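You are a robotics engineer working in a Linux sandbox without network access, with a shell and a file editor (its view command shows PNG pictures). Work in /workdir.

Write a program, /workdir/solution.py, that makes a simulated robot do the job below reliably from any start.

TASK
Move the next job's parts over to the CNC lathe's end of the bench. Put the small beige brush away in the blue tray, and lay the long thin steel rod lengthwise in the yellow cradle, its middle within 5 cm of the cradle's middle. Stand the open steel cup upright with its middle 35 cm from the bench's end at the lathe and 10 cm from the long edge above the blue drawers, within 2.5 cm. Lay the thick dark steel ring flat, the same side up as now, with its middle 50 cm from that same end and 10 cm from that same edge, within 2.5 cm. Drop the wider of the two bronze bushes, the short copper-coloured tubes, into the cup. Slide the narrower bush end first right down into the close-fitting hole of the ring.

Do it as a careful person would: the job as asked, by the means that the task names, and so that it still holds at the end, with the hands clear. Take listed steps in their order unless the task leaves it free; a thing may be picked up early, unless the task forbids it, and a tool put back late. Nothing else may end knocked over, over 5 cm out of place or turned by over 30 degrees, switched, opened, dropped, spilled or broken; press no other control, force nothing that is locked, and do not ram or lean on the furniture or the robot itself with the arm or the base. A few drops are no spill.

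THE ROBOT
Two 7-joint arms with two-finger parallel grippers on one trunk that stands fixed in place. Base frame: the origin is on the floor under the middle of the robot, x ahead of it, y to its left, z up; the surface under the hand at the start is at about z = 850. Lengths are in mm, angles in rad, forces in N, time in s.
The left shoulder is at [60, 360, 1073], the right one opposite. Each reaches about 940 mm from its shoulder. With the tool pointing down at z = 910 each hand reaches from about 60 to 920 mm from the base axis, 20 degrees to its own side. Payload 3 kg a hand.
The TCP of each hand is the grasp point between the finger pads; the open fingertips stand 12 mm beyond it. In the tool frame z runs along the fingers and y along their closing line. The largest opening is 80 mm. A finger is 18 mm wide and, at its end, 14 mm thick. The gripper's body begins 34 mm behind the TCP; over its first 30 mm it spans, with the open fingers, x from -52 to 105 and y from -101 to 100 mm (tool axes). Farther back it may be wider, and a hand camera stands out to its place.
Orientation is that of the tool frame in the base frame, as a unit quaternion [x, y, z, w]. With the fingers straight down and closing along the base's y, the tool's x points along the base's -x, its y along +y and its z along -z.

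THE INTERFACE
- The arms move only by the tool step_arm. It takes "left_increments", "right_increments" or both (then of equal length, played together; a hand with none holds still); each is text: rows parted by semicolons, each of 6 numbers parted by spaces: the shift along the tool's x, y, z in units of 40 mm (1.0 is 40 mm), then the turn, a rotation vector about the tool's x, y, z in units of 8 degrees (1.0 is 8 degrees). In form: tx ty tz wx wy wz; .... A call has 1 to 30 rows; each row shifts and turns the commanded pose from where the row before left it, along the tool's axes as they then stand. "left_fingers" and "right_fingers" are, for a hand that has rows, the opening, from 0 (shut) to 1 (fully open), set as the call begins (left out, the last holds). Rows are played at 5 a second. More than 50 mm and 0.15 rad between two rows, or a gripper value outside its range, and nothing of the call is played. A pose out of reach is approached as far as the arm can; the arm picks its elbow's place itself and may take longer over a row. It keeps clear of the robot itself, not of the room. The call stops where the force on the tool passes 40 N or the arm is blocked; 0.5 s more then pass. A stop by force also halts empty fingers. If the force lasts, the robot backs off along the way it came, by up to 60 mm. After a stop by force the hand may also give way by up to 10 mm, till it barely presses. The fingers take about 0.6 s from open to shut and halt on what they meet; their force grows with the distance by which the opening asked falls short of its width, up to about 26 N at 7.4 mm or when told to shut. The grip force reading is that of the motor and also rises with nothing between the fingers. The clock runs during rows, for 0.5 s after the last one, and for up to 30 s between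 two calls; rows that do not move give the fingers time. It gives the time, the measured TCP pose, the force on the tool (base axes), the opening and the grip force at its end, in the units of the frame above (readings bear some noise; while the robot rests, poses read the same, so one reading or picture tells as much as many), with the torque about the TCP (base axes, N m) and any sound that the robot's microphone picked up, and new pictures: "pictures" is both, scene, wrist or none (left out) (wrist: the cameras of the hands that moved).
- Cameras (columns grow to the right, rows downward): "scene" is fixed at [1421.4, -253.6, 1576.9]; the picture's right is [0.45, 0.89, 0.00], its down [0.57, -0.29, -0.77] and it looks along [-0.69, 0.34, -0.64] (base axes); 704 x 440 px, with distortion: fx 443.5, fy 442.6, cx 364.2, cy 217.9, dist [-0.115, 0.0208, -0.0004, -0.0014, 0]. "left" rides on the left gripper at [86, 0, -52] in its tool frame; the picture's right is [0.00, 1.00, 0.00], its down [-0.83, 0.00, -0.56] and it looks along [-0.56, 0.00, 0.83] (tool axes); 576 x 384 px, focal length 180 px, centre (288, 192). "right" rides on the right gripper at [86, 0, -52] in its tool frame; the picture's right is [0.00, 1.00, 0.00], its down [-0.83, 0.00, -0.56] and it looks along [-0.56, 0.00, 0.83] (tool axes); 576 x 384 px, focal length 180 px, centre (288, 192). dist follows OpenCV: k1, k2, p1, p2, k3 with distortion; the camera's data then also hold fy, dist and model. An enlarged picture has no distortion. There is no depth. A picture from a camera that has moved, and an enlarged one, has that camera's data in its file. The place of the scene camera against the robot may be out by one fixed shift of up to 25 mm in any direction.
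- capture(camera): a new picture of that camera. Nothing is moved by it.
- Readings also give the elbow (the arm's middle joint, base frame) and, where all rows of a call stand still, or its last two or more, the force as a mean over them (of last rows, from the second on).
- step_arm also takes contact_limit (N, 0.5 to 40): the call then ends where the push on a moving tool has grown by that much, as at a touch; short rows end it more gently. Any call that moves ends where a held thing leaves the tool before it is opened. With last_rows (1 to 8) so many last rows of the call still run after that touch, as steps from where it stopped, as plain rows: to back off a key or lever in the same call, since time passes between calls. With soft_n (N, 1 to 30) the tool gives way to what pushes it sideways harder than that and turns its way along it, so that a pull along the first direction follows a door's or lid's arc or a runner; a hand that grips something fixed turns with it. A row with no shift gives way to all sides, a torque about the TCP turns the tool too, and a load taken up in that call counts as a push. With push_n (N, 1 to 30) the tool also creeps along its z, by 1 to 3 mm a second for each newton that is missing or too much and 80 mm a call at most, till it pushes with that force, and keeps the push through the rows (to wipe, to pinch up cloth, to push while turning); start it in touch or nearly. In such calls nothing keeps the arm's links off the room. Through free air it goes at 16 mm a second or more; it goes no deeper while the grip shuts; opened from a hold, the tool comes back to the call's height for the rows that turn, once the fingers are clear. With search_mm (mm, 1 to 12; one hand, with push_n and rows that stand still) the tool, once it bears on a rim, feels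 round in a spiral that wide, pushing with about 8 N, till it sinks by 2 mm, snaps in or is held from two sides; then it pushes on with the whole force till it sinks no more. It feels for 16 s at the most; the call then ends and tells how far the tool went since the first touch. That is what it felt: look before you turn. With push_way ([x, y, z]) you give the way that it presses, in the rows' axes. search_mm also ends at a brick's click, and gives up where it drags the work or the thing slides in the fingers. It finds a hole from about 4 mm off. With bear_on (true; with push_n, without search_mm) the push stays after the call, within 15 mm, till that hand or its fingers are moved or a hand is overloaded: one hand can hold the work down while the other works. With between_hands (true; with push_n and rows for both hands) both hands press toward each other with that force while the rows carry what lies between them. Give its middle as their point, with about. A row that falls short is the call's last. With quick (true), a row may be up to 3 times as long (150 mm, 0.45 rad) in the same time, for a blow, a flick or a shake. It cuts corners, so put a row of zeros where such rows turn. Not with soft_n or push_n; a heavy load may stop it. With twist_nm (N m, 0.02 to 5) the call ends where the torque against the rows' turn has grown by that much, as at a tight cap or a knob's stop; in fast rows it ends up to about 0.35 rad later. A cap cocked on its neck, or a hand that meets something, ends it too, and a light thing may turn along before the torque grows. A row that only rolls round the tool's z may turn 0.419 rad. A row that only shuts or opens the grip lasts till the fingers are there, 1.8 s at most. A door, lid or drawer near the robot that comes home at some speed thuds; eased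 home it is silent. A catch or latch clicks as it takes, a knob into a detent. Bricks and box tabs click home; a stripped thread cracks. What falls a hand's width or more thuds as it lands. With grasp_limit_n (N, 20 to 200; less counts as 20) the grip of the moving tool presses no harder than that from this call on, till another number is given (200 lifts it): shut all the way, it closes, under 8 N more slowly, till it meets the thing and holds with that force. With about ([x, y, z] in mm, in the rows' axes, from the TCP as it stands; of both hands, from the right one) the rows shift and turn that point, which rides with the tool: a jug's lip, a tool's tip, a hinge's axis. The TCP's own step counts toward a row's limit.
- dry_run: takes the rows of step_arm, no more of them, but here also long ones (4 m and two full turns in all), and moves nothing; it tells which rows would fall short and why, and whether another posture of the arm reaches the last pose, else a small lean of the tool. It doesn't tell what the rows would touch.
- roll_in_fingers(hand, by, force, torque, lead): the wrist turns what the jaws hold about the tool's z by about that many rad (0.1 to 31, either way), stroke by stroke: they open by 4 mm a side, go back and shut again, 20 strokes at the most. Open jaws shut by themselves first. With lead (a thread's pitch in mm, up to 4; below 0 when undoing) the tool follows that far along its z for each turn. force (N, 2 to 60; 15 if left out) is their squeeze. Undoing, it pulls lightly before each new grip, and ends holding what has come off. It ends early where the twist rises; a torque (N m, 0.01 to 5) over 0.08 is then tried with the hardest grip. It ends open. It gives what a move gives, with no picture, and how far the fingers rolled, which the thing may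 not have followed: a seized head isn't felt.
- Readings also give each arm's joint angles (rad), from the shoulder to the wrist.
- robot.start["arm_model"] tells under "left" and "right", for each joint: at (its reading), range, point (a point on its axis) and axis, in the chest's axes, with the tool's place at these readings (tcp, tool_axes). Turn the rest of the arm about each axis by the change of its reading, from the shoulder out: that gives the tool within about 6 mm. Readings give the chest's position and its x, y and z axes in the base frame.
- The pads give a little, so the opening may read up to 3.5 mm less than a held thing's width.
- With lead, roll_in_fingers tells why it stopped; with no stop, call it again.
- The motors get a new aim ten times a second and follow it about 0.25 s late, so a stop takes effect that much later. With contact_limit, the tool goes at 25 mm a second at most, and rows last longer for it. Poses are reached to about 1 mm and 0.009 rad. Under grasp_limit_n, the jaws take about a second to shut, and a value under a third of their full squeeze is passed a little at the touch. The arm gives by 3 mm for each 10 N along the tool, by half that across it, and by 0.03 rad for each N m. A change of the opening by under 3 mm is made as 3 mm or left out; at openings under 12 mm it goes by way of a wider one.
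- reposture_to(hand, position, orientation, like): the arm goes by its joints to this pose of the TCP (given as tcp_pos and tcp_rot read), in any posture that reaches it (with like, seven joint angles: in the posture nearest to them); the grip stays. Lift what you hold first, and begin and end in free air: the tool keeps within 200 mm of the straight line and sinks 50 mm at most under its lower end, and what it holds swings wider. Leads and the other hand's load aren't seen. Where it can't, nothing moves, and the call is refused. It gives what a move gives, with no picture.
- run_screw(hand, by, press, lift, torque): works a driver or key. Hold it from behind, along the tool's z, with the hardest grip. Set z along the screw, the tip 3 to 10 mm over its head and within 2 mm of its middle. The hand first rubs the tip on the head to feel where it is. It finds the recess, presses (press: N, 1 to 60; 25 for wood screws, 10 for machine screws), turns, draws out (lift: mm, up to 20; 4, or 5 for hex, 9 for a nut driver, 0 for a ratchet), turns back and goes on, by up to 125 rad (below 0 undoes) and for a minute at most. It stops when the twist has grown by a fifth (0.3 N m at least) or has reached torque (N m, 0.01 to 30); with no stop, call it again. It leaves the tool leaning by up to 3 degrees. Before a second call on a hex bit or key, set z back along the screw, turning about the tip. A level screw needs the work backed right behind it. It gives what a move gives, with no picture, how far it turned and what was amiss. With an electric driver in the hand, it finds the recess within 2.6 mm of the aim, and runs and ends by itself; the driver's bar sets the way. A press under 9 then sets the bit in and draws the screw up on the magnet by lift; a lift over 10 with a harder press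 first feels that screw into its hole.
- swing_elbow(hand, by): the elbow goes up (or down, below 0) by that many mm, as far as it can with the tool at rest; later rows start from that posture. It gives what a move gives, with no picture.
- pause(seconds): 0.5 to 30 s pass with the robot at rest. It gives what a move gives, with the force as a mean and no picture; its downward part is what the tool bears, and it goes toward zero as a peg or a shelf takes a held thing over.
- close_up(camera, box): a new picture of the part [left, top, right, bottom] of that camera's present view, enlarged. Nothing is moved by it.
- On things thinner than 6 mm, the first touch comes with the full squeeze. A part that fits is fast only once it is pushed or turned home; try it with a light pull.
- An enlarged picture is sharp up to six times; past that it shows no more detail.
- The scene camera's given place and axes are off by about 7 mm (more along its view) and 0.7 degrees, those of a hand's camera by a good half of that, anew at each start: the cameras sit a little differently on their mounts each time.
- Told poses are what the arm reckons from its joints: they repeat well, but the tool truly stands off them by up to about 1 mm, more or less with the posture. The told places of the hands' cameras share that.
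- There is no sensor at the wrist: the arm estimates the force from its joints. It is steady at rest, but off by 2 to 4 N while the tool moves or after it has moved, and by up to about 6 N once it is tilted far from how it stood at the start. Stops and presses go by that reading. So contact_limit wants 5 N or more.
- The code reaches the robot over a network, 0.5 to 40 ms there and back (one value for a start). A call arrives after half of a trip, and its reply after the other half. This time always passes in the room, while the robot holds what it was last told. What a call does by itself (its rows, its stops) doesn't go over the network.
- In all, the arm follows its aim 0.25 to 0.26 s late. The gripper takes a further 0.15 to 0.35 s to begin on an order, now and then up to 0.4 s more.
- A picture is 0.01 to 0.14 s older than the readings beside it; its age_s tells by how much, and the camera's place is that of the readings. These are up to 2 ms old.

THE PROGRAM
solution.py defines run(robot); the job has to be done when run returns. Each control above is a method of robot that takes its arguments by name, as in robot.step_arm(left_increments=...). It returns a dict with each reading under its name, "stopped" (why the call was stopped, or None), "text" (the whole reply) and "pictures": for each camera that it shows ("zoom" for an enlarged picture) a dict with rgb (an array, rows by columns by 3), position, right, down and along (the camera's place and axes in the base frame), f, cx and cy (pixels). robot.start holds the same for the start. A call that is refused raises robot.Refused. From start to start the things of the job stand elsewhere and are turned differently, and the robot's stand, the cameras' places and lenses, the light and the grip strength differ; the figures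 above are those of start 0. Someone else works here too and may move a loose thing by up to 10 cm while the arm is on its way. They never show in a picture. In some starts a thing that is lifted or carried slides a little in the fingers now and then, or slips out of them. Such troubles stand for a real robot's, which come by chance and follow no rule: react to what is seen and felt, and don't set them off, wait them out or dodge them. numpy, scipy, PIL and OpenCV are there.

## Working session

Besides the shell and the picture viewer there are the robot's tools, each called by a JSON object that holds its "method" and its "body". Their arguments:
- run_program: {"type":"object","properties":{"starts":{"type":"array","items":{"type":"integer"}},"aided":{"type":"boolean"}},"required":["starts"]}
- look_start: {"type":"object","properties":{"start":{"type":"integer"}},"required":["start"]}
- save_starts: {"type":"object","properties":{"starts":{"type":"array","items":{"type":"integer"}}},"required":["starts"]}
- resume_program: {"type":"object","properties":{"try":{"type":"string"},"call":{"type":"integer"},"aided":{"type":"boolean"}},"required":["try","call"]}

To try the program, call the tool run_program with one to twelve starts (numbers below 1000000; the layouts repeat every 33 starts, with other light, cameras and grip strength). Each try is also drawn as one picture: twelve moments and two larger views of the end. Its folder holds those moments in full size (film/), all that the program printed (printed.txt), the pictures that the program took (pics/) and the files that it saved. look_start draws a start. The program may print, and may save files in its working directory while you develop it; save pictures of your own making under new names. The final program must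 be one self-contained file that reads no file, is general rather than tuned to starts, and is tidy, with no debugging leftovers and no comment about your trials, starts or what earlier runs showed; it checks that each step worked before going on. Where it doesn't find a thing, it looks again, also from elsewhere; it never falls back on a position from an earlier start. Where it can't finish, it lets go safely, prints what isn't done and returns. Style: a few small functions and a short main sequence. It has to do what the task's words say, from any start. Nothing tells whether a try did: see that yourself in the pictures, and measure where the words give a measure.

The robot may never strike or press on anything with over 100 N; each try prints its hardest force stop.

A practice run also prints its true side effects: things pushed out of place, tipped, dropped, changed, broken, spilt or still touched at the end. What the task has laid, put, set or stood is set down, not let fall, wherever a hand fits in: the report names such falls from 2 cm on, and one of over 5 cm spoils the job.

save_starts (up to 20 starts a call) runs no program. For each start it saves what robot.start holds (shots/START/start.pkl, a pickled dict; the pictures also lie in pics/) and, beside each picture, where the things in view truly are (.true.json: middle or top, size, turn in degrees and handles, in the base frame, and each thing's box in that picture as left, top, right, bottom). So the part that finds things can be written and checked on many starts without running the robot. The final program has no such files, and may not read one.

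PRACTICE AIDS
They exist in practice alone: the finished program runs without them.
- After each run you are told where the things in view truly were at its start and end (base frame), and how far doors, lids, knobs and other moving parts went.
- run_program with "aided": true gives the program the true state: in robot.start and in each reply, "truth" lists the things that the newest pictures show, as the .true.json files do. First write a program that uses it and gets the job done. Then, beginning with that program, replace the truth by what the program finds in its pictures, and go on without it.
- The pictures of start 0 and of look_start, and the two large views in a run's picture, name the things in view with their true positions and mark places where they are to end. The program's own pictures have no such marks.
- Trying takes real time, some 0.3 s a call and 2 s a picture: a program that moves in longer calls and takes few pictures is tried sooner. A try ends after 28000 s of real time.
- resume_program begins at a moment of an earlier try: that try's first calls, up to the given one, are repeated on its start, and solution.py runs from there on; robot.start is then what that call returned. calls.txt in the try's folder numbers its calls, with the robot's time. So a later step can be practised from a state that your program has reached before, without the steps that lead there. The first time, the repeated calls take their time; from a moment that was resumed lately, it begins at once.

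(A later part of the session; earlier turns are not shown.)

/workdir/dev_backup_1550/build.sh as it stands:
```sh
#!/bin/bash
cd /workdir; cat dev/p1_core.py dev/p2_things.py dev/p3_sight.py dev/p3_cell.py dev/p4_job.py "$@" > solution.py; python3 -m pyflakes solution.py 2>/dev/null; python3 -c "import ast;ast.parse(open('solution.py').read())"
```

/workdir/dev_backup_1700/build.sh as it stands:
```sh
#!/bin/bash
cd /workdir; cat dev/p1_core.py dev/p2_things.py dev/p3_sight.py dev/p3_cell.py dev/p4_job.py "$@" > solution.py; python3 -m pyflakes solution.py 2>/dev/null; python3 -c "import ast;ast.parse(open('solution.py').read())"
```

```bash
cd /workdir; cat dev/p3_sight.py; cat dev/hooks.py; cat dev/x_press.py; cat dev/x_drop.py; cat dev/log.sh
```

```text
# ---------------------------------------------------------------- how things look

def marks(line, count, facing=0, radius=0.0, reverse=0.0):
    """Marks spread along an edge whose brighter side is on its left.

    A mark holds its place, the edge's way, the side from which it shows (facing: 1 from the right, -1 from the
    left, 0 from above), the radius of a round body about the line, and the credit for reversed contrast."""
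    line = np.asarray(line, float)
    legs = np.diff(line, axis=0)
    run = np.r_[0, np.cumsum(np.linalg.norm(legs, axis=1))]
    at = (np.arange(count) + 0.5) * run[-1] / count
    leg = np.searchsorted(run, at) - 1
    way = legs[leg] / np.diff(run)[leg, None]
    side = facing * np.cross(way, [0, 0, 1]) if facing else np.tile([0, 0, 1], (count, 1))
    place = line[leg] + way * (at - run[leg])[:, None]
    return np.c_[place, way, side, np.zeros(count) + radius, np.full(count, reverse)]


def loop(a, b, rounding, z):
    """A closed outline with rounded corners, anticlockwise."""
    corners = np.repeat([[1, 1, 0], [-1, 1, 0], [-1, -1, 0], [1, -1, 0]], 24, axis=0)
    line = circle(rounding, z, 96) + corners * [a - rounding, b - rounding, 0]
    return np.r_[line, line[:1]]


def rim(radius, z, count, hole=False, **rest):
    return marks(loop(radius, radius, radius, z)[::-1 if hole else 1], count, **rest)


def flanks(start, end, count, radius, **rest):
    """The two outlines of a round body."""
    return np.r_[marks([start, end], count, radius=radius, **rest),
                 marks([end, start], count, radius=np.flip(radius), **rest)]


def walls(top, foot, count):
    """The outline of a solid with upright walls: its top where these face away, else its foot."""
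    return np.r_[marks(top, count, facing=-1), marks(top * [1, 1, 0] + [0, 0, foot], count, facing=1)]


@dataclass(eq=False)
class Looks:
    """What a thing shows in a picture."""
    colour: str
    spots: np.ndarray       # points that have this colour
    edges: list             # groups of marks, each with the layer of the picture in which it shows
    enough: float = 0.75    # the share of the marks that has to be in view


def bush_looks(radius):
    return Looks("tan", circle(radius - 2.5, 35, 12),
                 [("warm", rim(radius - 0.25, 35, 32)), ("light", rim(radius - 5.4, 35, 32, hole=True)),
                  ("warm", np.r_[rim(radius - 1, 0, 20, facing=1), flanks([0, 0, 3], [0, 0, 30], 5, radius - 0.5)])])


def rod_looks():
    butt, shoulder, tip, taper = [-150, 0, 8], [60, 0, 8], [150, 0, 8], np.linspace(6.5, 3, 10)
    gable = np.array([[0, 8, 4.6], [0, 0, 9.2], [0, -8, 4.6]])
    return Looks("green", grid(np.linspace(-145, 55, 20), [-3, 3], 10), [
        ("light", flanks(butt, shoulder, 16, 8.6, reverse=0.7)),
        ("green", np.r_[flanks(butt, shoulder, 16, 8.6), flanks(shoulder, tip, 10, taper)]),
        ("light", flanks(shoulder, tip, 10, taper - 1.5, reverse=0.3)),
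        ("light", np.r_[marks(gable + butt, 10, reverse=1), marks(gable + shoulder, 8, reverse=1)])])


def make_looks():
    half = np.array([[150, -85, 62], [150, -23, 10], [150, 23, 10], [150, 85, 62], [110, 85, 62], [109.5, 85, 10],
                     [-109.5, 85, 10], [-110, 85, 62], [-150, 85, 62]], float)
    return {
        "corner": Looks("grey", grid([30, 100, 170], [30, 100, 170], 0), [
            ("cold", marks([[0, 600, 0], [0, 100, 0]], 40)),
            ("light", marks([[450, 0, 0], [10, 0, 0]], 40))]),
        "cradle": Looks("yellow", grid([-90, 90], [-60, -30, 30, 60], 10), [
            ("yellow", walls(np.r_[half, half[1:] * [-1, -1, 1]], 0, 90))]),
        "tray": Looks("blue", grid([-70, 0, 70], [-48, 48], 20), [
            ("blue", walls(loop(85, 60, 8, 30), 0, 70))]),
        "brush": Looks("beige", grid([-32, -11, 11, 32], [-5, 5], 33), [
            ("tan", walls(loop(47, 17.5, 13, 33), 17, 50))]),
        "brush on its side": Looks("bristly", grid([-30, -15, 0, 15, 30], 10, 29), [
            ("tan", np.r_[marks([[-35, -16, 35], [35, -16, 35]], 18, facing=-1),
                          marks([[-35, -17, 2], [35, -17, 2]], 18, facing=1),
                          marks([[35, 4, 33], [-35, 4, 33]], 18)]),
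            ("tan", np.r_[walls(np.array([[44, -15, 31], [44, 1, 31]]), 6, 6),
                          walls(np.array([[-44, 1, 31], [-44, -15, 31]]), 6, 6)])]),
        "brush on its back": Looks("bristly", grid([-28, -9, 9, 28], [-5, 5], 30), [
            ("tan", walls(loop(47, 17.5, 13, 19), 2, 50))]),
        "rod": rod_looks(),
        "cup": Looks("grey", circle(30, 60, 12), [
            ("light", rim(25.7, 60, 36, hole=True)),
            ("light", rim(35, 60, 36, reverse=0.7)),
            ("light", np.r_[rim(35, 1, 24, facing=1, reverse=1), flanks([0, 0, 3], [0, 0, 55], 6, 35, reverse=1)])]),
        "ring": Looks("grey", circle(28, 25, 12), [
            ("light", rim(16, 24.5, 36, hole=True)),
            ("light", rim(39.7, 1, 36, facing=1, reverse=1)),
            ("light", np.r_[rim(39, 24, 36, facing=1, reverse=0.5), rim(40, 24.5, 36, facing=-1, reverse=1)])]),
        "wide bush": bush_looks(20),
        "narrow bush": bush_looks(16),
    }


# ---------------------------------------------------------------- pictures

def sample(image, pixels):
    return cv2.remap(image, pixels, None, cv2.INTER_LINEAR)


def slopes(layer, noise, blur=1.0):
    """The layer's gradient, scaled so that every clear edge has a crest of about one."""
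    slope = np.dstack(np.gradient(cv2.GaussianBlur(layer, (0, 0), blur))[::-1])
    return slope / (cv2.dilate(np.linalg.norm(slope, axis=2), np.ones((5, 5))) + noise)[..., None]


def mount(error):
    """The small shift and turn by which a camera sits off its told place."""
    out = pose(*error[:3])
    out[:3, :3] = Rotation.from_rotvec(error[3:]).as_matrix()
    return out


class View:
    """A picture of a hand's camera."""
    BENCH_POINTS = grid(np.arange(590, 950, 12), np.arange(-500, 650, 12), BENCH)
    BENCH_TINT = np.float32([0.95, 1.02, 1.03])

    def __init__(self, picture, hand, opening, error, tints):
        self.told = pose(*picture["position"])
        self.told[:3, :3] = np.array([picture["right"], picture["down"], picture["along"]]).T
        self.camera = self.told @ mount(error)
        self.range = min(520, 3.2 * (self.camera[2, 3] - BENCH))
        self.f, self.centre = picture["f"], np.array([picture["cx"], picture["cy"]]) - 0.5
        self.bench = self.pixels(apply(np.linalg.inv(self.camera), self.BENCH_POINTS))[None]
        self.open = np.ones(picture["rgb"].shape[:2], np.float32)
        for side in (1, -1):
            self.hide(hand, np.r_[grid([-11, 11], side * (opening / 2 + np.array([-3, 17])), -14),
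                                  grid([-11, 11], side * (opening / 2 - 3), 14),
                                  grid([-14, 14], side * (opening / 2 + np.array([6, 42])), 34)])
        self.hide(hand, grid([-23, 23], [-104, 104], [32, 50]))
        raw = cv2.GaussianBlur(picture["rgb"].astype(np.float32) / 255, (0, 0), 0.7)
        rgb = self.balance(raw, tints)
        glare = (cv2.dilate(raw[..., 0], np.ones((5, 5))) > 0.97) & (raw[..., 2] < 0.88)
        self.colours = self.sort_colours(rgb, glare)
        self.bronze = cv2.dilate(cv2.blur(self.colours["tan"], (3, 3)), np.ones((5, 5)))
        warm = rgb[..., 0] - rgb[..., 2]
        self.slopes = {name: slopes(self.colours[name], 0.03, 1.6) for name in ("tan", "yellow", "blue", "green")}
        self.slopes.update(light=slopes(np.log(rgb.mean(2) + 0.05), 0.012), warm=slopes(warm, 0.006),
                           cold=slopes(-warm, 0.003))

    def balance(self, rgb, tints):
        """Takes out the camera's colour cast, going by the tints that it has seen on the bench, these included."""
        bench = sample(rgb * self.open[..., None], self.bench)[0]
        bare = bench[bench.min(1) > 0.6 * bench.max(1)]
        tints.append(bare / bare.mean(1, keepdims=True))
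        return rgb * self.BENCH_TINT / np.median(np.vstack([self.BENCH_TINT, *tints]), 0)

    def sort_colours(self, rgb, glare):
        """How much each pixel has of each colour. Tan turns pale yellow in glare. The rod is a shade greener than
        the bench."""
        hue, saturation, value = cv2.split(cv2.cvtColor(rgb, cv2.COLOR_RGB2HSV))
        bleached = glare & (rgb[..., 0] - rgb[..., 2] > 0.1) & (saturation < 0.5)
        hue[bleached], saturation[bleached] = 34, 0.4
        strong = ramp(saturation, 0.2, 0.34) * ramp(saturation * value, 0.02, 0.06)
        colours = {name: strong * ramp(hue, low - 3, low + 3) * ramp(hue, high + 3, high - 3)
                   for name, low, high in (("tan", 20, 42), ("yellow", 42, 64), ("blue", 208, 232))}
        grey = 1 - strong
        green = cv2.GaussianBlur(np.log((rgb[..., 1] + 0.04) / (rgb @ np.float32([0.4, 0, 0.6]) + 0.04)), (0, 0), 1)
        bare = sample(grey * self.open, self.bench) > 0.9
        green -= np.median(sample(green, self.bench)[bare]) if bare.any() else 0
        light = np.log(value + 0.05)
        rough = cv2.blur(np.abs(light - cv2.medianBlur(light, 5)), (5, 5))
        beige = colours["tan"] * ramp(saturation, 0.58, 0.48) * ramp(value, 0.25, 0.4) * ramp(rough, 0.02, 0.01)
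        return dict(colours, grey=grey, green=grey * ramp(green, 0, 0.025), beige=beige,
                    bristly=ramp(rough, 0.01, 0.04))

    def hide(self, frame, corners):
        pixels = self.pixels(apply(np.linalg.inv(self.camera) @ frame, corners))
        cv2.fillConvexPoly(self.open, cv2.convexHull(pixels.astype(np.int32)), 0)

    def shift(self, error, point):
        """How far a point that was seen moves along its level with a better guess of the camera's error."""
        camera = self.told @ mount(error)
        ray = camera[:3, :3] @ apply(np.linalg.inv(self.camera), point)[0]
        return (camera[:3, 3] + ray * (point[0, 2] - camera[2, 3]) / ray[2] - point[0])[:2]

    def distance(self, site):
        return np.linalg.norm(site[:3, 3] - self.camera[:3, 3])

    def pixels(self, points):
        return (points[..., :2] * (self.f / np.maximum(points[..., 2:], 10)) + self.centre).astype(np.float32)

    def on_plane(self, pixels, z):
        rays = np.c_[(pixels - self.centre) / self.f, np.ones(len(pixels))] @ self.camera[:3, :3].T
        return self.camera[:3, 3] + rays * ((z - self.camera[2, 3]) / np.minimum(rays[:, 2], -0.05))[:, None]

    def match(self, layer, group, frames, free):
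        """For each pose: how well the marks lie on edges, how many are in view, and how many face the camera."""
        place = apply(frames, group[:, :3])
        way, side = (group[:, i:i + 3] @ frames[:, :3, :3].transpose(0, 2, 1) for i in (3, 6))
        normal = np.cross(way, place)
        normal /= np.linalg.norm(normal, axis=-1, keepdims=True)
        pixels = self.pixels(place - group[:, 9:10] * normal)
        slope = sample(self.slopes[layer], pixels) / np.linalg.norm(normal[..., :2], axis=-1, keepdims=True)
        across = slope[..., 0] * normal[..., 0] + slope[..., 1] * normal[..., 1]
        along = slope[..., 0] * normal[..., 1] - slope[..., 1] * normal[..., 0]
        fit = np.maximum(np.maximum(across, -across * group[:, 10]) - along ** 2 / (np.abs(across) + 0.3), 0)
        faces = (side * place).sum(-1) < 0
        shows = faces * sample(free, pixels)
        return (fit * shows).sum(1) / (shows.sum(1) + 0.01), shows.sum(1), faces.sum(1)

    def score(self, looks, sites, every=1):
        """How well the picture shows a thing at each of these poses, and how much of it would be in view."""
        frames = (np.linalg.inv(self.camera) @ sites).astype(np.float32)
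        free = self.open * (1 - self.bronze) if looks.colour == "grey" else self.open
        fit, shows, faces = np.array([self.match(layer, group[::every].astype(np.float32), frames, free)
                                      for layer, group in looks.edges]).transpose(1, 0, 2)
        fit = np.exp((shows * np.log(fit + 0.02)).sum(0) / (shows.sum(0) + 1e-6)) - 0.02
        share = shows.sum(0) / np.maximum(faces.sum(0), 1)
        spots = self.pixels(apply(frames, looks.spots.astype(np.float32)))
        free = sample(free, spots)
        colour = (sample(self.colours[looks.colour], spots) * free).sum(1) / (free.sum(1) + 0.01)
        return fit * ramp(share / looks.enough, 0.5, 1) * ramp(colour, 0.1, 0.55), share

    def guesses(self, looks, levels, count, rng):
        """Poses on these levels that put a mark of the thing's first group on one of the picture's edges."""
        layer, group = looks.edges[0]
        slope = self.slopes[layer]
        crests = np.argwhere(np.linalg.norm(slope, axis=2) * self.open > 0.4)
        if not len(crests):
            return np.zeros((0, 4, 4))
        rows, columns = crests[rng.integers(len(crests), size=count)].T
        m, level = rng.choice(group, count), rng.choice(levels, count)
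        pixels, across = np.c_[columns, rows], slope[rows, columns]
        here = self.on_plane(pixels, level + m[:, 2])
        way = self.on_plane(pixels + across[:, ::-1] * [-1, 1], level + m[:, 2]) - here
        yaw = np.arctan2(way[:, 1], way[:, 0]) - np.arctan2(m[:, 4], m[:, 3])
        return pose(*here.T, yaw) @ pose(*-(m[:, :3] + m[:, 9:10] * np.cross(m[:, 3:6], [0, 0, 1])).T)

    def settle(self, looks, sites, rng, reach=60.0, pull=0.0):
        """Shifts and turns poses till they fit, at some cost for leaving the first; gives the best and its score."""
        extent, first = np.abs(looks.edges[0][1][:, :2]).max(), sites[0]
        for keep, size in zip((10, 8, 6, 4, 2, 1, 1, 1), np.geomspace(reach, 2, 8)):
            sites = sites[np.argsort(-self.score(looks, sites)[0])[:keep]]
            steps = rng.choice([-size, 0, size], (150, 3)) * 30 ** -rng.random((150, 3))
            steps[0] = 0
            tried = sites[:, None] @ pose(steps[:, 0], steps[:, 1], 0, steps[:, 2] / extent)
            scores = self.score(looks, tried.reshape(-1, 4, 4))[0].reshape(len(sites), -1) - pull * apart(tried, first)
            sites = tried[np.arange(len(sites)), scores.argmax(1)]
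        return sites[scores.max(1).argmax()], scores.max()

    def rod_is_level(self, hand):
        """Whether the rod in a hand runs level from the fingers to under the camera."""
        tilts = np.arange(-24, 25, 3)
        frames = poses(0, range(-2, 3), (-9, -6, -3), 0, np.radians(tilts))
        frames = np.linalg.inv(self.camera) @ pose(*numbers(hand)[:4]) @ frames
        sides = grid([-15, -88], 8, 4.6), grid([-88, -15], -8, 4.6)
        groups = (np.concatenate([marks(side[::way], 20) for side in sides]) for way in (1, -1))
        right, wrong = (self.match("green", group, frames, self.open)[0] for group in groups)
        fit = (right - wrong).reshape(-1, len(tilts)).max(0)
        return fit.max() > 0.35 and abs(tilts[fit.argmax()]) < 10

# ---- development harness
import pickle as _pk, time as _tm, builtins as _bi
_NAMES = {"yellow cradle": "cradle", "bush tray": "tray", "small hand brush": "brush", "long drift": "rod", "steel housing": "cup",
          "ring gauge": "ring", "large bronze bush": "wide bush", "small bronze bush": "narrow bush", "bench front strip": "strip"}
_LOG = open('log.txt', 'w')
np.set_printoptions(suppress=True, linewidth=200)
def print(*a, **k):
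    _bi.print(*a, file=_LOG, flush=True)
    if a and str(a[0]).startswith(('Not done', '!!', 'Trying')): _bi.print(*a)
class _Spy:
    def __init__(s, robot):
        s.r = robot; s.start = robot.start; s.Refused = robot.Refused; s.n = 0; s.meta = []; s.truth = {}; s.last = robot.start
        s.note(robot.start)
    def note(s, r):
        for t in r.get('truth', []):
            if t['name'] in _NAMES: s.truth[_NAMES[t['name']]] = {k: t[k] for k in t if k not in ('name', 'box')}
    def __getattr__(s, name):
        f = getattr(s.r, name)
        def g(**k):
            r = f(**k); s.n += 1; s.note(r)
            if 'left_tcp_pos' in r: s.last = r
            for c, p in r.get('pictures', {}).items():
                s.meta.append(dict(n=s.n, cam=k.get('camera', c), kind=c, truth=dict(s.truth), seen=[_NAMES.get(t['name']) for t in r.get('truth', [])],
                                   read={a: b for a, b in s.last.items() if a.endswith(('_pos', '_rot', '_width'))}))
            if r.get('stopped'):
                a = 'left' if 'left_increments' in k else 'right'
                print('      [%d] stop' % s.n, r[a + '_tcp_pos'], r[a + '_ft_force'], r[a + '_grip_width'], r['stopped'][:110])
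            for a in ('left', 'right'):
                j = r.get(a + '_joint angles')
                if j is not None and (a + '_increments' in k or k.get('hand') == a) and np.abs(j)[[0, 2, 4]].max() > 1.4:
                    print('      [%d] joints' % s.n, a, np.round(j, 2), np.round(r[a + '_tcp_pos']))
            if 'out of reach' in r.get('text', ''):
                print('      [%d] short' % s.n, [l[:150] for l in r['text'].split('\n') if 'out of reach' in l])
            if name == 'step_arm':
                extra = [l for l in r['text'].split('\n') if 'sound' in l or 'heard' in l or 'thud' in l]
                if extra: print('      [%d]' % s.n, extra)
            return r
        return g
def _true(n):
    t = SPY.truth.get(n)
    if t:
        p = t.get('centre') or t['top']
        return pose(p[0], p[1], t.get('foot_top_z', [850])[0], np.radians(t['yaw'])), t.get('tilt', 0), p
    return None, 0, None
_look = Cell.look
def _look2(self, arm, expected=None, held=None, grasp=None):
    self.scores = {}
    _look(self, arm, expected, held, grasp)
    out = []
    for th in self.things.values():
        T, tilt, c = _true(th.name)
        tag = th.name[:4]
        if th is held:
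            if T is not None: out.append('HELD %s tilt %s w %.1f' % ((np.linalg.inv(arm.pose) @ np.r_[c, 1] - np.linalg.inv(grasp) @ np.r_[th.top()[0] / 2, 1])[:3].round(1), tilt, arm.width))
        elif T is None:
            if th is expected: out.append('%s %s %s' % (tag.upper(), self.scores.get(th.name), numbers(th.pose)[:4].round(1)))
        elif th.pose is not None:
            e = numbers(np.linalg.inv(T) @ th.pose); bad = np.linalg.norm(e[:3]) > 12 or (th.turns < 3 and abs(wrap(e[3] * th.turns)) > .2)
            if th is expected or bad: out.append('%s %s %s%s' % (tag.upper() if th is expected else tag, self.scores.get(th.name), e[:3 if th.turns > 2 else 4].round(1), ' tilt %s' % tilt if tilt else ''))
    print('    [%d] look %s' % (SPY.n, arm.name[0]), ' | '.join(out))
Cell.look = _look2
_note = Cell.note
def _note2(self, arm, view, thing, site, score):
    self.scores[thing.name] = round(float(score), 2) + 10 * thing.tipped; _note(self, arm, view, thing, site, score)
Cell.note = _note2
_shift, _dip = shift, dip
def shift(cell, arm, grasp, hand, goal):
    print(goal.thing.name, arm.name, 'direct' if goal.reached else 'relay', goal.deliver and goal.deliver.__name__, numbers(hand).round(2), numbers(grasp).round(2))
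    _shift(cell, arm, grasp, hand, goal)
def dip(*a):
    d = _dip(*a); print('   slide depth', round(d, 1)); return d
_fc = Cell.find_corner
def _fc2(self):
    c = _fc(self); p = SPY.truth.get('strip', {}).get('top')
    print('corner', numbers(c)[[0, 1, 3]].round(3), p and (p[0] - 123, p[1] - 700)); return c
Cell.find_corner = _fc2
_run = run
def run(robot):
    global SPY
    SPY = spy = _Spy(robot)
    t0 = _tm.time(); c0 = _tm.process_time()
    try:
        _run(spy)
    finally:
        if 'truth' in robot.start:
            spy.capture(camera='scene')
            print('END', {k: (v.get('centre') or v['top'], v['yaw'], v.get('tilt')) for k, v in spy.truth.items()})
        print('real', round(_tm.time() - t0), 'cpu', round(_tm.process_time() - c0))
        _pk.dump(spy.meta, open('meta.pkl', 'wb'))
def run(robot):
    cell = Cell(robot)
    def truth(name):
        for t in robot.capture(camera="scene")["truth"]:
            if t["name"] == name:
                print(name, t["centre"], t["yaw"], t["tilt"]); return t
    def press(arm, name, along, top, yaw, lean, shift, force):
        t = truth(name); T = pose(*t["centre"][:2], 850, np.radians(t["yaw"]))
        hand = T @ pose(along, 0, top, yaw, lean) @ pose(z=12)
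        arm.travel(raised(hand, 50), opening=0)
        arm.move(raised(hand, 20), step=15, contact_limit=10)
        print("gap", lower(arm, raised(hand, -6)))
        way = (arm.pose[:3, :3].T @ [0, 0, -1]) * FLIP
        arm.move(pose(*(T[:2, :2] @ shift)) @ arm.pose, step=6, push_n=force, push_way=way.tolist())
        print(arm.pose[:3, 3].round(1), hand[:3, 3].round(1))
        arm.rise(HOVER); arm.park(); truth(name)
    if abs(robot.start["left_tcp_pos"][0] - 911) < 5:
        press(cell.left, "small hand brush", -10, 34, 0, 0.45, [0, -35], 5)
        press(cell.left, "small hand brush", -10, 34, 0, 0.4, [-50, 0], 5)
        press(cell.left, "small hand brush", 0, 34, 0, 0.2, [-30, -30], 8)
    else:
        press(cell.right, "long drift", -28, 22, 0, 0, [-50, 0], 8)
        press(cell.right, "long drift", -28, 20, 0, 0, [0, 40], 8)
        press(cell.right, "long drift", -28, 18, -1.57, 0, [-20, 40], 15)

# ---- injected drops at the worst places
_haul, _DONE = haul, set()
_RANGE = {'brush': ('tray', 45, 110), 'wide bush': ('cup', 12, 50), 'narrow bush': ('ring', 6, 50)}
def haul(cell, arm, thing, grasp, goal):
    if thing.name not in _RANGE or thing.name in _DONE or apart(goal @ np.linalg.inv(grasp), cell.things[_RANGE[thing.name][0]].pose) > 45:
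        return _haul(cell, arm, thing, grasp, goal)
    host, lo, hi = _RANGE[thing.name]
    at = np.random.default_rng(int(abs(arm.pose[0, 3]) * 1000)).uniform(lo, hi)
    follow = arm.follow
    def f(path, **o):
        d = apart(path @ np.linalg.inv(grasp), cell.things[host].pose)
        if len(path) < 14 or d.min() > at: return follow(path, **o)
        k = max(int(np.argmax(d < at)), 1); _DONE.add(thing.name); held = arm.gripped
        follow(path[:k + 1]); print('!! drop', thing.name, round(d[k]), numbers(path[k] @ np.linalg.inv(grasp)).round(1))
        arm.play(np.zeros((4, 6)), min(80, thing.width + 8)); arm.play(np.zeros((4, 6)), 0); arm.gripped = held
        return False
    arm.follow = f
    try: return _haul(cell, arm, thing, grasp, goal)
    finally: del arm.follow
#!/bin/bash
sed -e 's/stopped in row [0-9]* (\(.\)[a-z]* hand): /\1 /; s/the force on the tool changed by as much.*/touch/; s/; the commanded.*//' "$@" | cut -c1-${W:-200}
```

```bash
cd /workdir; ls runs | tail -30; cat dev/plan_test.py; cat dev/fuzz_plan.py; cat dev/x_only.py dev/x_b.py dev/x_r.py dev/x_peek.py
```

```text
037_start199
037_start201
037_start202
037_start203
037_start205
038_start207
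038_start208
038_start209
038_start211
038_start213
038_start214
038_start215
038_start216
038_start217
038_start232
039_start20
039_start21
039_start22
039_start23
039_start24
039_start25
039_start26
039_start27
039_start28
039_start29
040_start22
040_start26
041_start26
042_start22
043_start26
import pickle,json,sys,time,numpy as np
np.set_printoptions(suppress=True, linewidth=200)
exec(''.join(open('dev/'+f).read() for f in ['p1_core.py','p2_things.py','p3_sight.py','p3_cell.py','p4_job.py']))
NAMES = {"cradle": "yellow cradle", "tray": "bush tray", "brush": "small hand brush", "rod": "long drift", "cup": "steel housing",
         "ring": "ring gauge", "wide bush": "large bronze bush", "narrow bush": "small bronze bush"}
class R: pass
def shift(cell, arm, grasp, hand, goal):
    thing=goal.thing; arm.pose=hand
    land=best_landing(cell,arm,grasp,goal); extra=''
    if goal.deliver is slide_in:
        cost,land,side=best_dip(cell,arm,grasp,goal); extra=' dip %.1f'%cost
    cl=[clearance(apply(h[None],hand_points(thing.opening)),cell.others(thing),(h@np.linalg.inv(grasp))[2,3])[0] for h in (hand,land)]
    out.append('%s %s l%d c%d/%d r%d/%d'%(thing.name[:3],arm.name[0],np.degrees(np.linalg.norm(numbers(land)[4:])),*cl,arm.spare_reach(hand),arm.spare_reach(land))+extra)
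    cell.expect(thing,land@np.linalg.inv(grasp))
Cell.find=lambda s,t:0
def setup(s):
    r=R(); r.start=pickle.load(open(f'shots/{s}/start.pkl','rb'))
    T={t['name']:t for c in ['scene','left','right'] for t in json.load(open(f'shots/{s}/pics/000_{c}.true.json'))['things']}
    cell=Cell(r)
    for n,th in cell.things.items():
        t=T[NAMES[n]]; p=t.get('centre') or t['top']; th.pose=pose(p[0],p[1],t.get('foot_top_z',[850])[0],np.radians(t['yaw']) if th.turns<3 else 0)
    p=T['bench front strip']['top']; cell.corner=pose(p[0]-123,p[1]-700,BENCH)
    return cell
if __name__=='__main__':
  for s in map(int,sys.argv[1:]):
    out=[]; t=time.time(); tr=work(setup(s)); print(s,'|'.join(out),tr,'%.0fs'%(time.time()-t))
import sys; sys.argv, S = sys.argv[:1], sys.argv[1:]
exec(open('dev/plan_test.py').read().split("if __name__")[0])
def fits(cell, th, P, least):
    x, y = P[:2, 3] - cell.corner[:2, 3]
    return 20 < x < 330 and clearance(apply(P[None], th.footprint()), cell.others(th), BENCH - 5)[0] > least and apply(P, th.footprint())[:, 0].min() > cell.corner[0, 3] - 10
for seed in range(int(S[0]), int(S[1])):
    rng = np.random.default_rng(seed); cell = setup(seed % 20); out = []
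    names = ['rod', 'cup', 'ring', 'wide bush', 'narrow bush']
    for n in rng.permutation(names):
        th = cell.things[n]
        for _ in range(50):
            a, d = rng.uniform(0, 6.3), rng.uniform(0, 100)
            P = pose(d * np.cos(a), d * np.sin(a)) @ th.pose @ pose(yaw=rng.uniform(-1, 1) if th.turns < 3 else 0)
            if fits(cell, th, P, 12): th.pose = P; break
    start = {n: numbers(t.pose)[[0, 1, 3]].round(1).tolist() for n, t in cell.things.items()}
    t = time.time(); tr = work(cell)
    print(seed, len(out), '%.0fs' % (time.time() - t), tr or '', (start, out) if tr or len(out) > 10 else '', flush=True)

def work(cell):
    cradle, tray, brush, rod, cup, ring, wide, narrow = cell.things.values()
    goal = brush_in_tray(cell, brush, tray) if ONLY == 'brush' else rod_in_cradle(rod, cradle)
    bring(cell, goal)
    return []
_swing = swing
def swing(arm, brush, path):
    def j(): print('      joints', np.round(SPY.last[arm.name + '_joint angles'], 2), 'predicted', (arm.wrist(arm.pose)[1] - arm.side * np.pi / 4).round(2), numbers(arm.pose).round(2), arm.width)
    j(); _swing(arm, brush, path); j()
    t = [t for t in SPY.capture(camera='scene')['truth'] if t['name'] == 'small hand brush']
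    print('      brush', [(x['centre'], x['yaw'], x['tilt']) for x in t])
ONLY='brush'
ONLY='rod'
def run(robot):
    for cam in ("left", "scene"):
        r = robot.capture(camera=cam)
        for t in r.get("truth", []):
            if t["name"] in ("small hand brush", "bush tray", "long drift"):
                print(cam, t["name"], t.get("centre") or t.get("top"), t["yaw"], t.get("tilt"))
    s = robot.start
    print({k: s[k] for k in s if k.endswith(("_pos", "_width", "ft_force"))}, s.get("stopped"))
```

```bash
cd /workdir; for r in 039_start22 039_start26 040_start26 040_start22; do echo == $r; ls runs/$r; cat runs/$r/printed.txt | head -30; done; W=220 dev/log.sh runs/040_start26/log.txt | head -60; dev/build.sh dev/x_press.py
```

```text
== 039_start22
calls.txt
film
film.png
pics
printed.txt
solution.py
Trying again, as the brush was not set down.
Trying again, as the tray is not where it was.
Trying again, as the rod was lost on the way.
== 039_start26
calls.txt
film
film.png
pics
printed.txt
solution.py
Trying again, as the rod was lost on the way.
Trying again, as the rod was lost on the way.
Trying again, as the rod was lost on the way.
Not done: no hand can bring the rod to its place
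Not done: no hand can bring the cup to its place
Not done: no hand can bring the cup to its place
== 040_start26
calls.txt
film
film.png
log.txt
meta.pkl
pics
printed.txt
solution.py
Trying again, as the brush was lost on the way.
Trying again, as the cup was lost on the way.
Not done: no hand can bring the brush to its place
== 040_start22
calls.txt
film
film.png
log.txt
meta.pkl
pics
printed.txt
solution.py
Trying again, as the brush was lost on the way.
Trying again, as the ring was lost on the way.
corner [ 521.001 -549.055   -0.002] (522.0, -550.0)
    [8] look l 
    [10] look l 
    [12] look l 
    [14] look l 
    [18] look r 
    [20] look r 
    [22] look r 
corner [ 520.776 -547.943   -0.001] (522.0, -550.0)
brush left direct None [ 761.67 -148.32  884.76   -0.03    0.66   -0.02] [-28.15   0.    24.76   0.     0.66  -0.  ]
    [28] look l BRUS 0.81 [-3.4 -0.5  0.  -3.1]
    [30] look l BRUS 0.71 [-4.8 -0.7  0.  -3.1]
      [37] stop [910.7, 278.5, 950.1] [-0.3, -0.5, -2.1] 25.6 l the held thing left the tool
Trying again, as the brush was lost on the way.
    [40] look l BRUS 0.82 [-2.4  0.5  0.   0. ]
rod left relay None [657.99 395.02 865.82   0.1   -0.24  -0.03] [-27.15   0.    15.82   0.    -0.24  -0.  ]
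    [42] look l ROD 0.61 [-0.1 -0.3  0.   0. ]
    [44] look l ROD 0.59 [ 0.2 -0.7  0.   0. ]
    [53] look l HELD [-0.   0.4 -1.1] tilt 6 w 17.5
      [55] stop [551.7, 60.1, 867.3] [-0.2, 0.8, -2.6] 17.3 l touch
      [56] stop [551.6, 60.1, 867.3] [0.0, -1.2, -2.7] 17.3 l touch
    [60] look l ROD 0.59 [-0.2  0.1  0.  -0. ]
rod right direct None [549.89  59.24 864.     0.78  -0.    -0.  ] [-28.   0.  14.   0.  -0.  -0.]
    [64] look r ROD 0.6 [ 1.6  0.2  0.  -0. ] | narr 0.53 [151.7  60.3   0. ]
    [66] look r ROD 0.54 [ 0.1  0.6  0.  -0. ] | narr None [151.7  60.3   0. ]
    [75] look r CRAD 0.82 [-1.3  0.4  0.   3.1] | HELD [ 0.2 -0.3 -2.7] tilt 3 w 17.3 | narr None [151.7  60.3   0. ]
      [77] stop [790.7, -169.6, 876.1] [0.4, 1.3, -3.4] 17.3 r touch
      [78] stop [790.2, -169.7, 876.1] [-1.2, 1.3, -2.3] 17.3 r touch
    [82] look r ROD 0.56 [ 0.8 -0.4  0.  -0. ] | narr 0.45 [154.7  61.7   0. ]
cup right direct None [673.38  72.23 890.5    1.31  -0.    -0.  ] [ 0.   0.  40.5  0.  -0.  -0. ]
    [84] look r CUP 0.6 [-0.6 -0.4  0. ]
    [86] look r CUP 0.65 [-0.1 -0.7  0. ]
      [90] stop [674.0, 72.9, 942.8] [0.1, 1.4, -0.4] 0.0 r the held thing left the tool
Trying again, as the cup was lost on the way.
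    [93] look r CUP 0.59 [-0.3 -0.6  0. ]
cup right direct None [675.29  72.61 890.5    1.31  -0.    -0.  ] [ 0.   0.  40.5  0.  -0.  -0. ]
    [95] look r CUP 0.6 [-0.3 -0.4  0. ]
    [97] look r CUP 0.65 [-0.3 -0.4  0. ]
    [104] look r HELD [-0.6  0.3 -0.2] tilt 1 w 68.0
      [106] stop [621.6, -197.7, 891.2] [-0.2, -0.8, -9.9] 68.0 r touch
      [107] stop [621.5, -197.9, 891.1] [-0.8, -1.0, -9.0] 68.0 r touch
    [111] look r CUP 0.58 [ 0.7 -0.8  0. ]
ring left direct None [577.31 242.81 869.5   -0.26  -0.    -0.  ] [ 0.  26.6 19.5  0.  -0.  -0. ]
    [115] look l RING 0.75 [-0.4  0.6  0. ]
    [117] look l RING 0.72 [0.3 0.5 0. ]
    [124] look l HELD [ 0.4 -0.3  0.5] tilt 1 w 26.5
      [126] stop [628.7, -22.1, 869.0] [-0.4, -0.8, -6.0] 26.5 l touch
      [127] stop [628.3, -23.1, 868.9] [-1.5, -1.3, -2.6] 26.5 l touch
    [131] look l RING 0.76 [-0.   1.4  0. ]
wide bush left direct drop_in [773.77 212.9  880.47  -0.26   0.13  -0.04] [-0.49  0.   30.47  0.    0.14 -0.  ]
    [133] look l WIDE 0.83 [0.7 0.1 0. ]
    [135] look l WIDE 0.82 [0.4 0.4 0. ]
    [142] look l CUP 0.58 [0.1 0.1 0. ] | HELD [-0.3  0.6 -0.3] tilt 0 w 39.2
    [147] look l WIDE 0.61 [ 1.1 -0.1  0. ]
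narrow bush left direct slide_in [660.36 334.8  880.     0.    -0.    -0.  ] [ 0.  0. 30.  0. -0. -0.]
    [149] look l NARR 0.83 [ 0.4 -0.3  0. ]
    [151] look l NARR 0.85 [ 0.3 -0.3  0. ]
    [158] look l RING 0.78 [-0.1  1.2  0. ] | HELD [ 0.3 -0.   0.7] tilt 0 w 30.8
      [160] stop [626.9, -30.0, 908.7] [-0.7, -1.1, 0.5] 30.6 l touch
      [161] stop [626.9, -29.2, 908.4] [0.4, -0.4, 0.5] 30.2 l touch
```

{"method": "resume_program", "body": {"try": "039_start26", "call": 214, "aided": true}}

```text
start 26: the program ran to its end; ended at 556 s after 32 calls; force stops 0; side effects: none; picture: runs/044_start26/film.png
truly, at the start (base frame, mm): small hand brush middle [790.0, -150.0, 877.0], turned 0.0 degrees; bush tray top [938.0, 263.0, 854.0], turned -29.0 degrees; long drift middle [685.0, 399.0, 858.0], turned 4.0 degrees; yellow cradle seat top [790.0, -150.0, 877.0], turned -90.0 degrees; steel housing middle [673.0, 72.0, 880.0], turned -174.0 degrees; bench front strip top [645.0, 150.0, 850.0], turned -90.0 degrees; ring gauge middle [570.0, 217.0, 862.0], turned 143.0 degrees; large bronze bush middle [774.0, 213.0, 867.0], turned -149.0 degrees; small bronze bush middle [660.0, 335.0, 867.0], turned -68.0 degrees; ring gauge bore top [570.0, 217.0, 850.0], turned 143.0 degrees; yellow cradle middle [790.0, -150.0, 881.0], turned -90.0 degrees
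truly, at the end (base frame, mm): small hand brush middle [937.0, 253.0, 871.0], turned -41.0 degrees; bush tray top [938.0, 263.0, 854.0], turned -29.0 degrees; long drift middle [600.0, -160.0, 858.0], turned 50.0 degrees; yellow cradle seat top [790.0, -150.0, 877.0], turned -90.0 degrees; steel housing middle [673.0, 72.0, 880.0], turned -174.0 degrees; bench front strip top [645.0, 150.0, 850.0], turned -90.0 degrees; ring gauge middle [616.0, -49.0, 862.0], turned 129.0 degrees; large bronze bush middle [774.0, 213.0, 867.0], turned -149.0 degrees; small bronze bush middle [616.0, -49.0, 867.0], turned -132.0 degrees; ring gauge bore top [616.0, -49.0, 850.0], turned 129.0 degrees; lube button middle [400.0, -562.0, 1078.0], slid to -0.0 (shut 0.0, open 4.0); lathe emergency stop middle [440.0, -545.0, 1205.0], slid to 0.0 (shut 0.0, open 7.0); spindle jog button middle [500.0, -562.0, 1078.0], slid to -0.0 (shut 0.0, open 4.0); turret index button middle [600.0, -562.0, 1078.0], slid to -0.0 (shut 0.0, open 4.0); work light switch middle [610.0, -557.0, 1208.0], turned to 30.0 degrees (shut -30.0, open 30.0); chuck button middle [700.0, -562.0, 1078.0], slid to -0.0 (shut 0.0, open 4.0)
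truly, parts that move: turret index button slides from 0 (shut) to 4 (open) mm: -0 at the start, -0 to -0 on the way, -0 at the end; chuck button slides from 0 (shut) to 4 (open) mm: -0 at the start, -0 to -0 on the way, -0 at the end; work light switch turns from -30 (shut) to 30 (open) degrees: 30 at the start, 30 to 30 on the way, 30 at the end; spindle jog button slides from 0 (shut) to 4 (open) mm: -0 at the start, -0 to -0 on the way, -0 at the end; cycle stop button slides from 0 (shut) to 4 (open) mm: -0 at the start, -0 to -0 on the way, -0 at the end; lube button slides from 0 (shut) to 4 (open) mm: -0 at the start, -0 to -0 on the way, -0 at the end; lathe emergency stop slides from 0 (shut) to 7 (open) mm: 0 at the start, 0 to 0 on the way, 0 at the end; kitchen scale tare button slides from 0 (shut) to 2 (open) mm: -0 at the start, -0 to -0 on the way, -0 at the end
long drift [690.0, -146.0, 866.0] 51.0 5
gap 7.2999999999999545
[ 642.4 -206.   882.9] [ 672.4 -167.8  884. ]
long drift [659.0, -183.0, 864.0] 51.0 2
long drift [659.0, -183.0, 864.0] 51.0 2
gap 7.2999999999999545
[ 610.1 -178.9  877.9] [ 641.4 -204.8  882. ]
long drift [642.0, -170.0, 863.0] 50.0 178
long drift [642.0, -170.0, 863.0] 50.0 178
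gap 8.0
[ 583.9 -180.6  877.6] [ 624.  -191.4  880. ]
long drift [600.0, -160.0, 858.0] 50.0 180
```

```bash
cd /workdir; ls shots | head -50 | tr '\n' ' '; sed -n 150,260p runs/039_start26/calls.txt | cut -c1-150
```

```text
0 1 10 11 12 13 14 15 16 17 18 19 2 3 4 5 6 7 8 9 150 341.6 s capture
151 344.5 s step_arm
152 348.7 s step_arm
153 350.4 s step_arm
154 356.9 s step_arm
155 358.4 s step_arm
156 359.8 s step_arm
157 361.6 s step_arm
158 362.9 s step_arm
159 367.4 s step_arm
160 371.9 s step_arm
161 374.0 s step_arm
162 375.9 s step_arm
163 375.9 s capture
164 377.9 s step_arm
165 384.5 s step_arm
166 384.5 s capture
167 389.7 s step_arm
168 390.4 s reposture_to
169 393.9 s step_arm
170 393.9 s capture
171 401.3 s step_arm
172 402.1 s reposture_to
173 405.8 s step_arm
174 405.8 s capture
175 411.3 s step_arm
176 412.0 s reposture_to
177 415.5 s step_arm
178 415.5 s capture
179 420.0 s step_arm
180 420.8 s reposture_to
181 424.3 s step_arm
182 424.3 s capture
183 430.2 s step_arm
184 430.9 s reposture_to
185 434.4 s step_arm
186 434.4 s capture
187 439.2 s step_arm
188 439.9 s reposture_to
189 443.4 s step_arm
190 443.4 s capture
191 448.8 s step_arm
192 449.6 s reposture_to
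193 453.1 s step_arm
194 453.1 s capture
195 460.3 s step_arm
196 461.1 s reposture_to
197 464.8 s step_arm
198 464.8 s capture
199 470.2 s step_arm
200 470.9 s reposture_to
201 474.5 s step_arm
202 474.5 s capture
203 479.1 s step_arm
204 479.8 s reposture_to
205 483.4 s step_arm
206 483.4 s capture
207 489.1 s step_arm
208 489.9 s reposture_to
209 493.4 s step_arm
210 493.4 s capture
211 495.3 s step_arm
212 496.0 s reposture_to
213 499.5 s step_arm
214 500.2 s reposture_to
```

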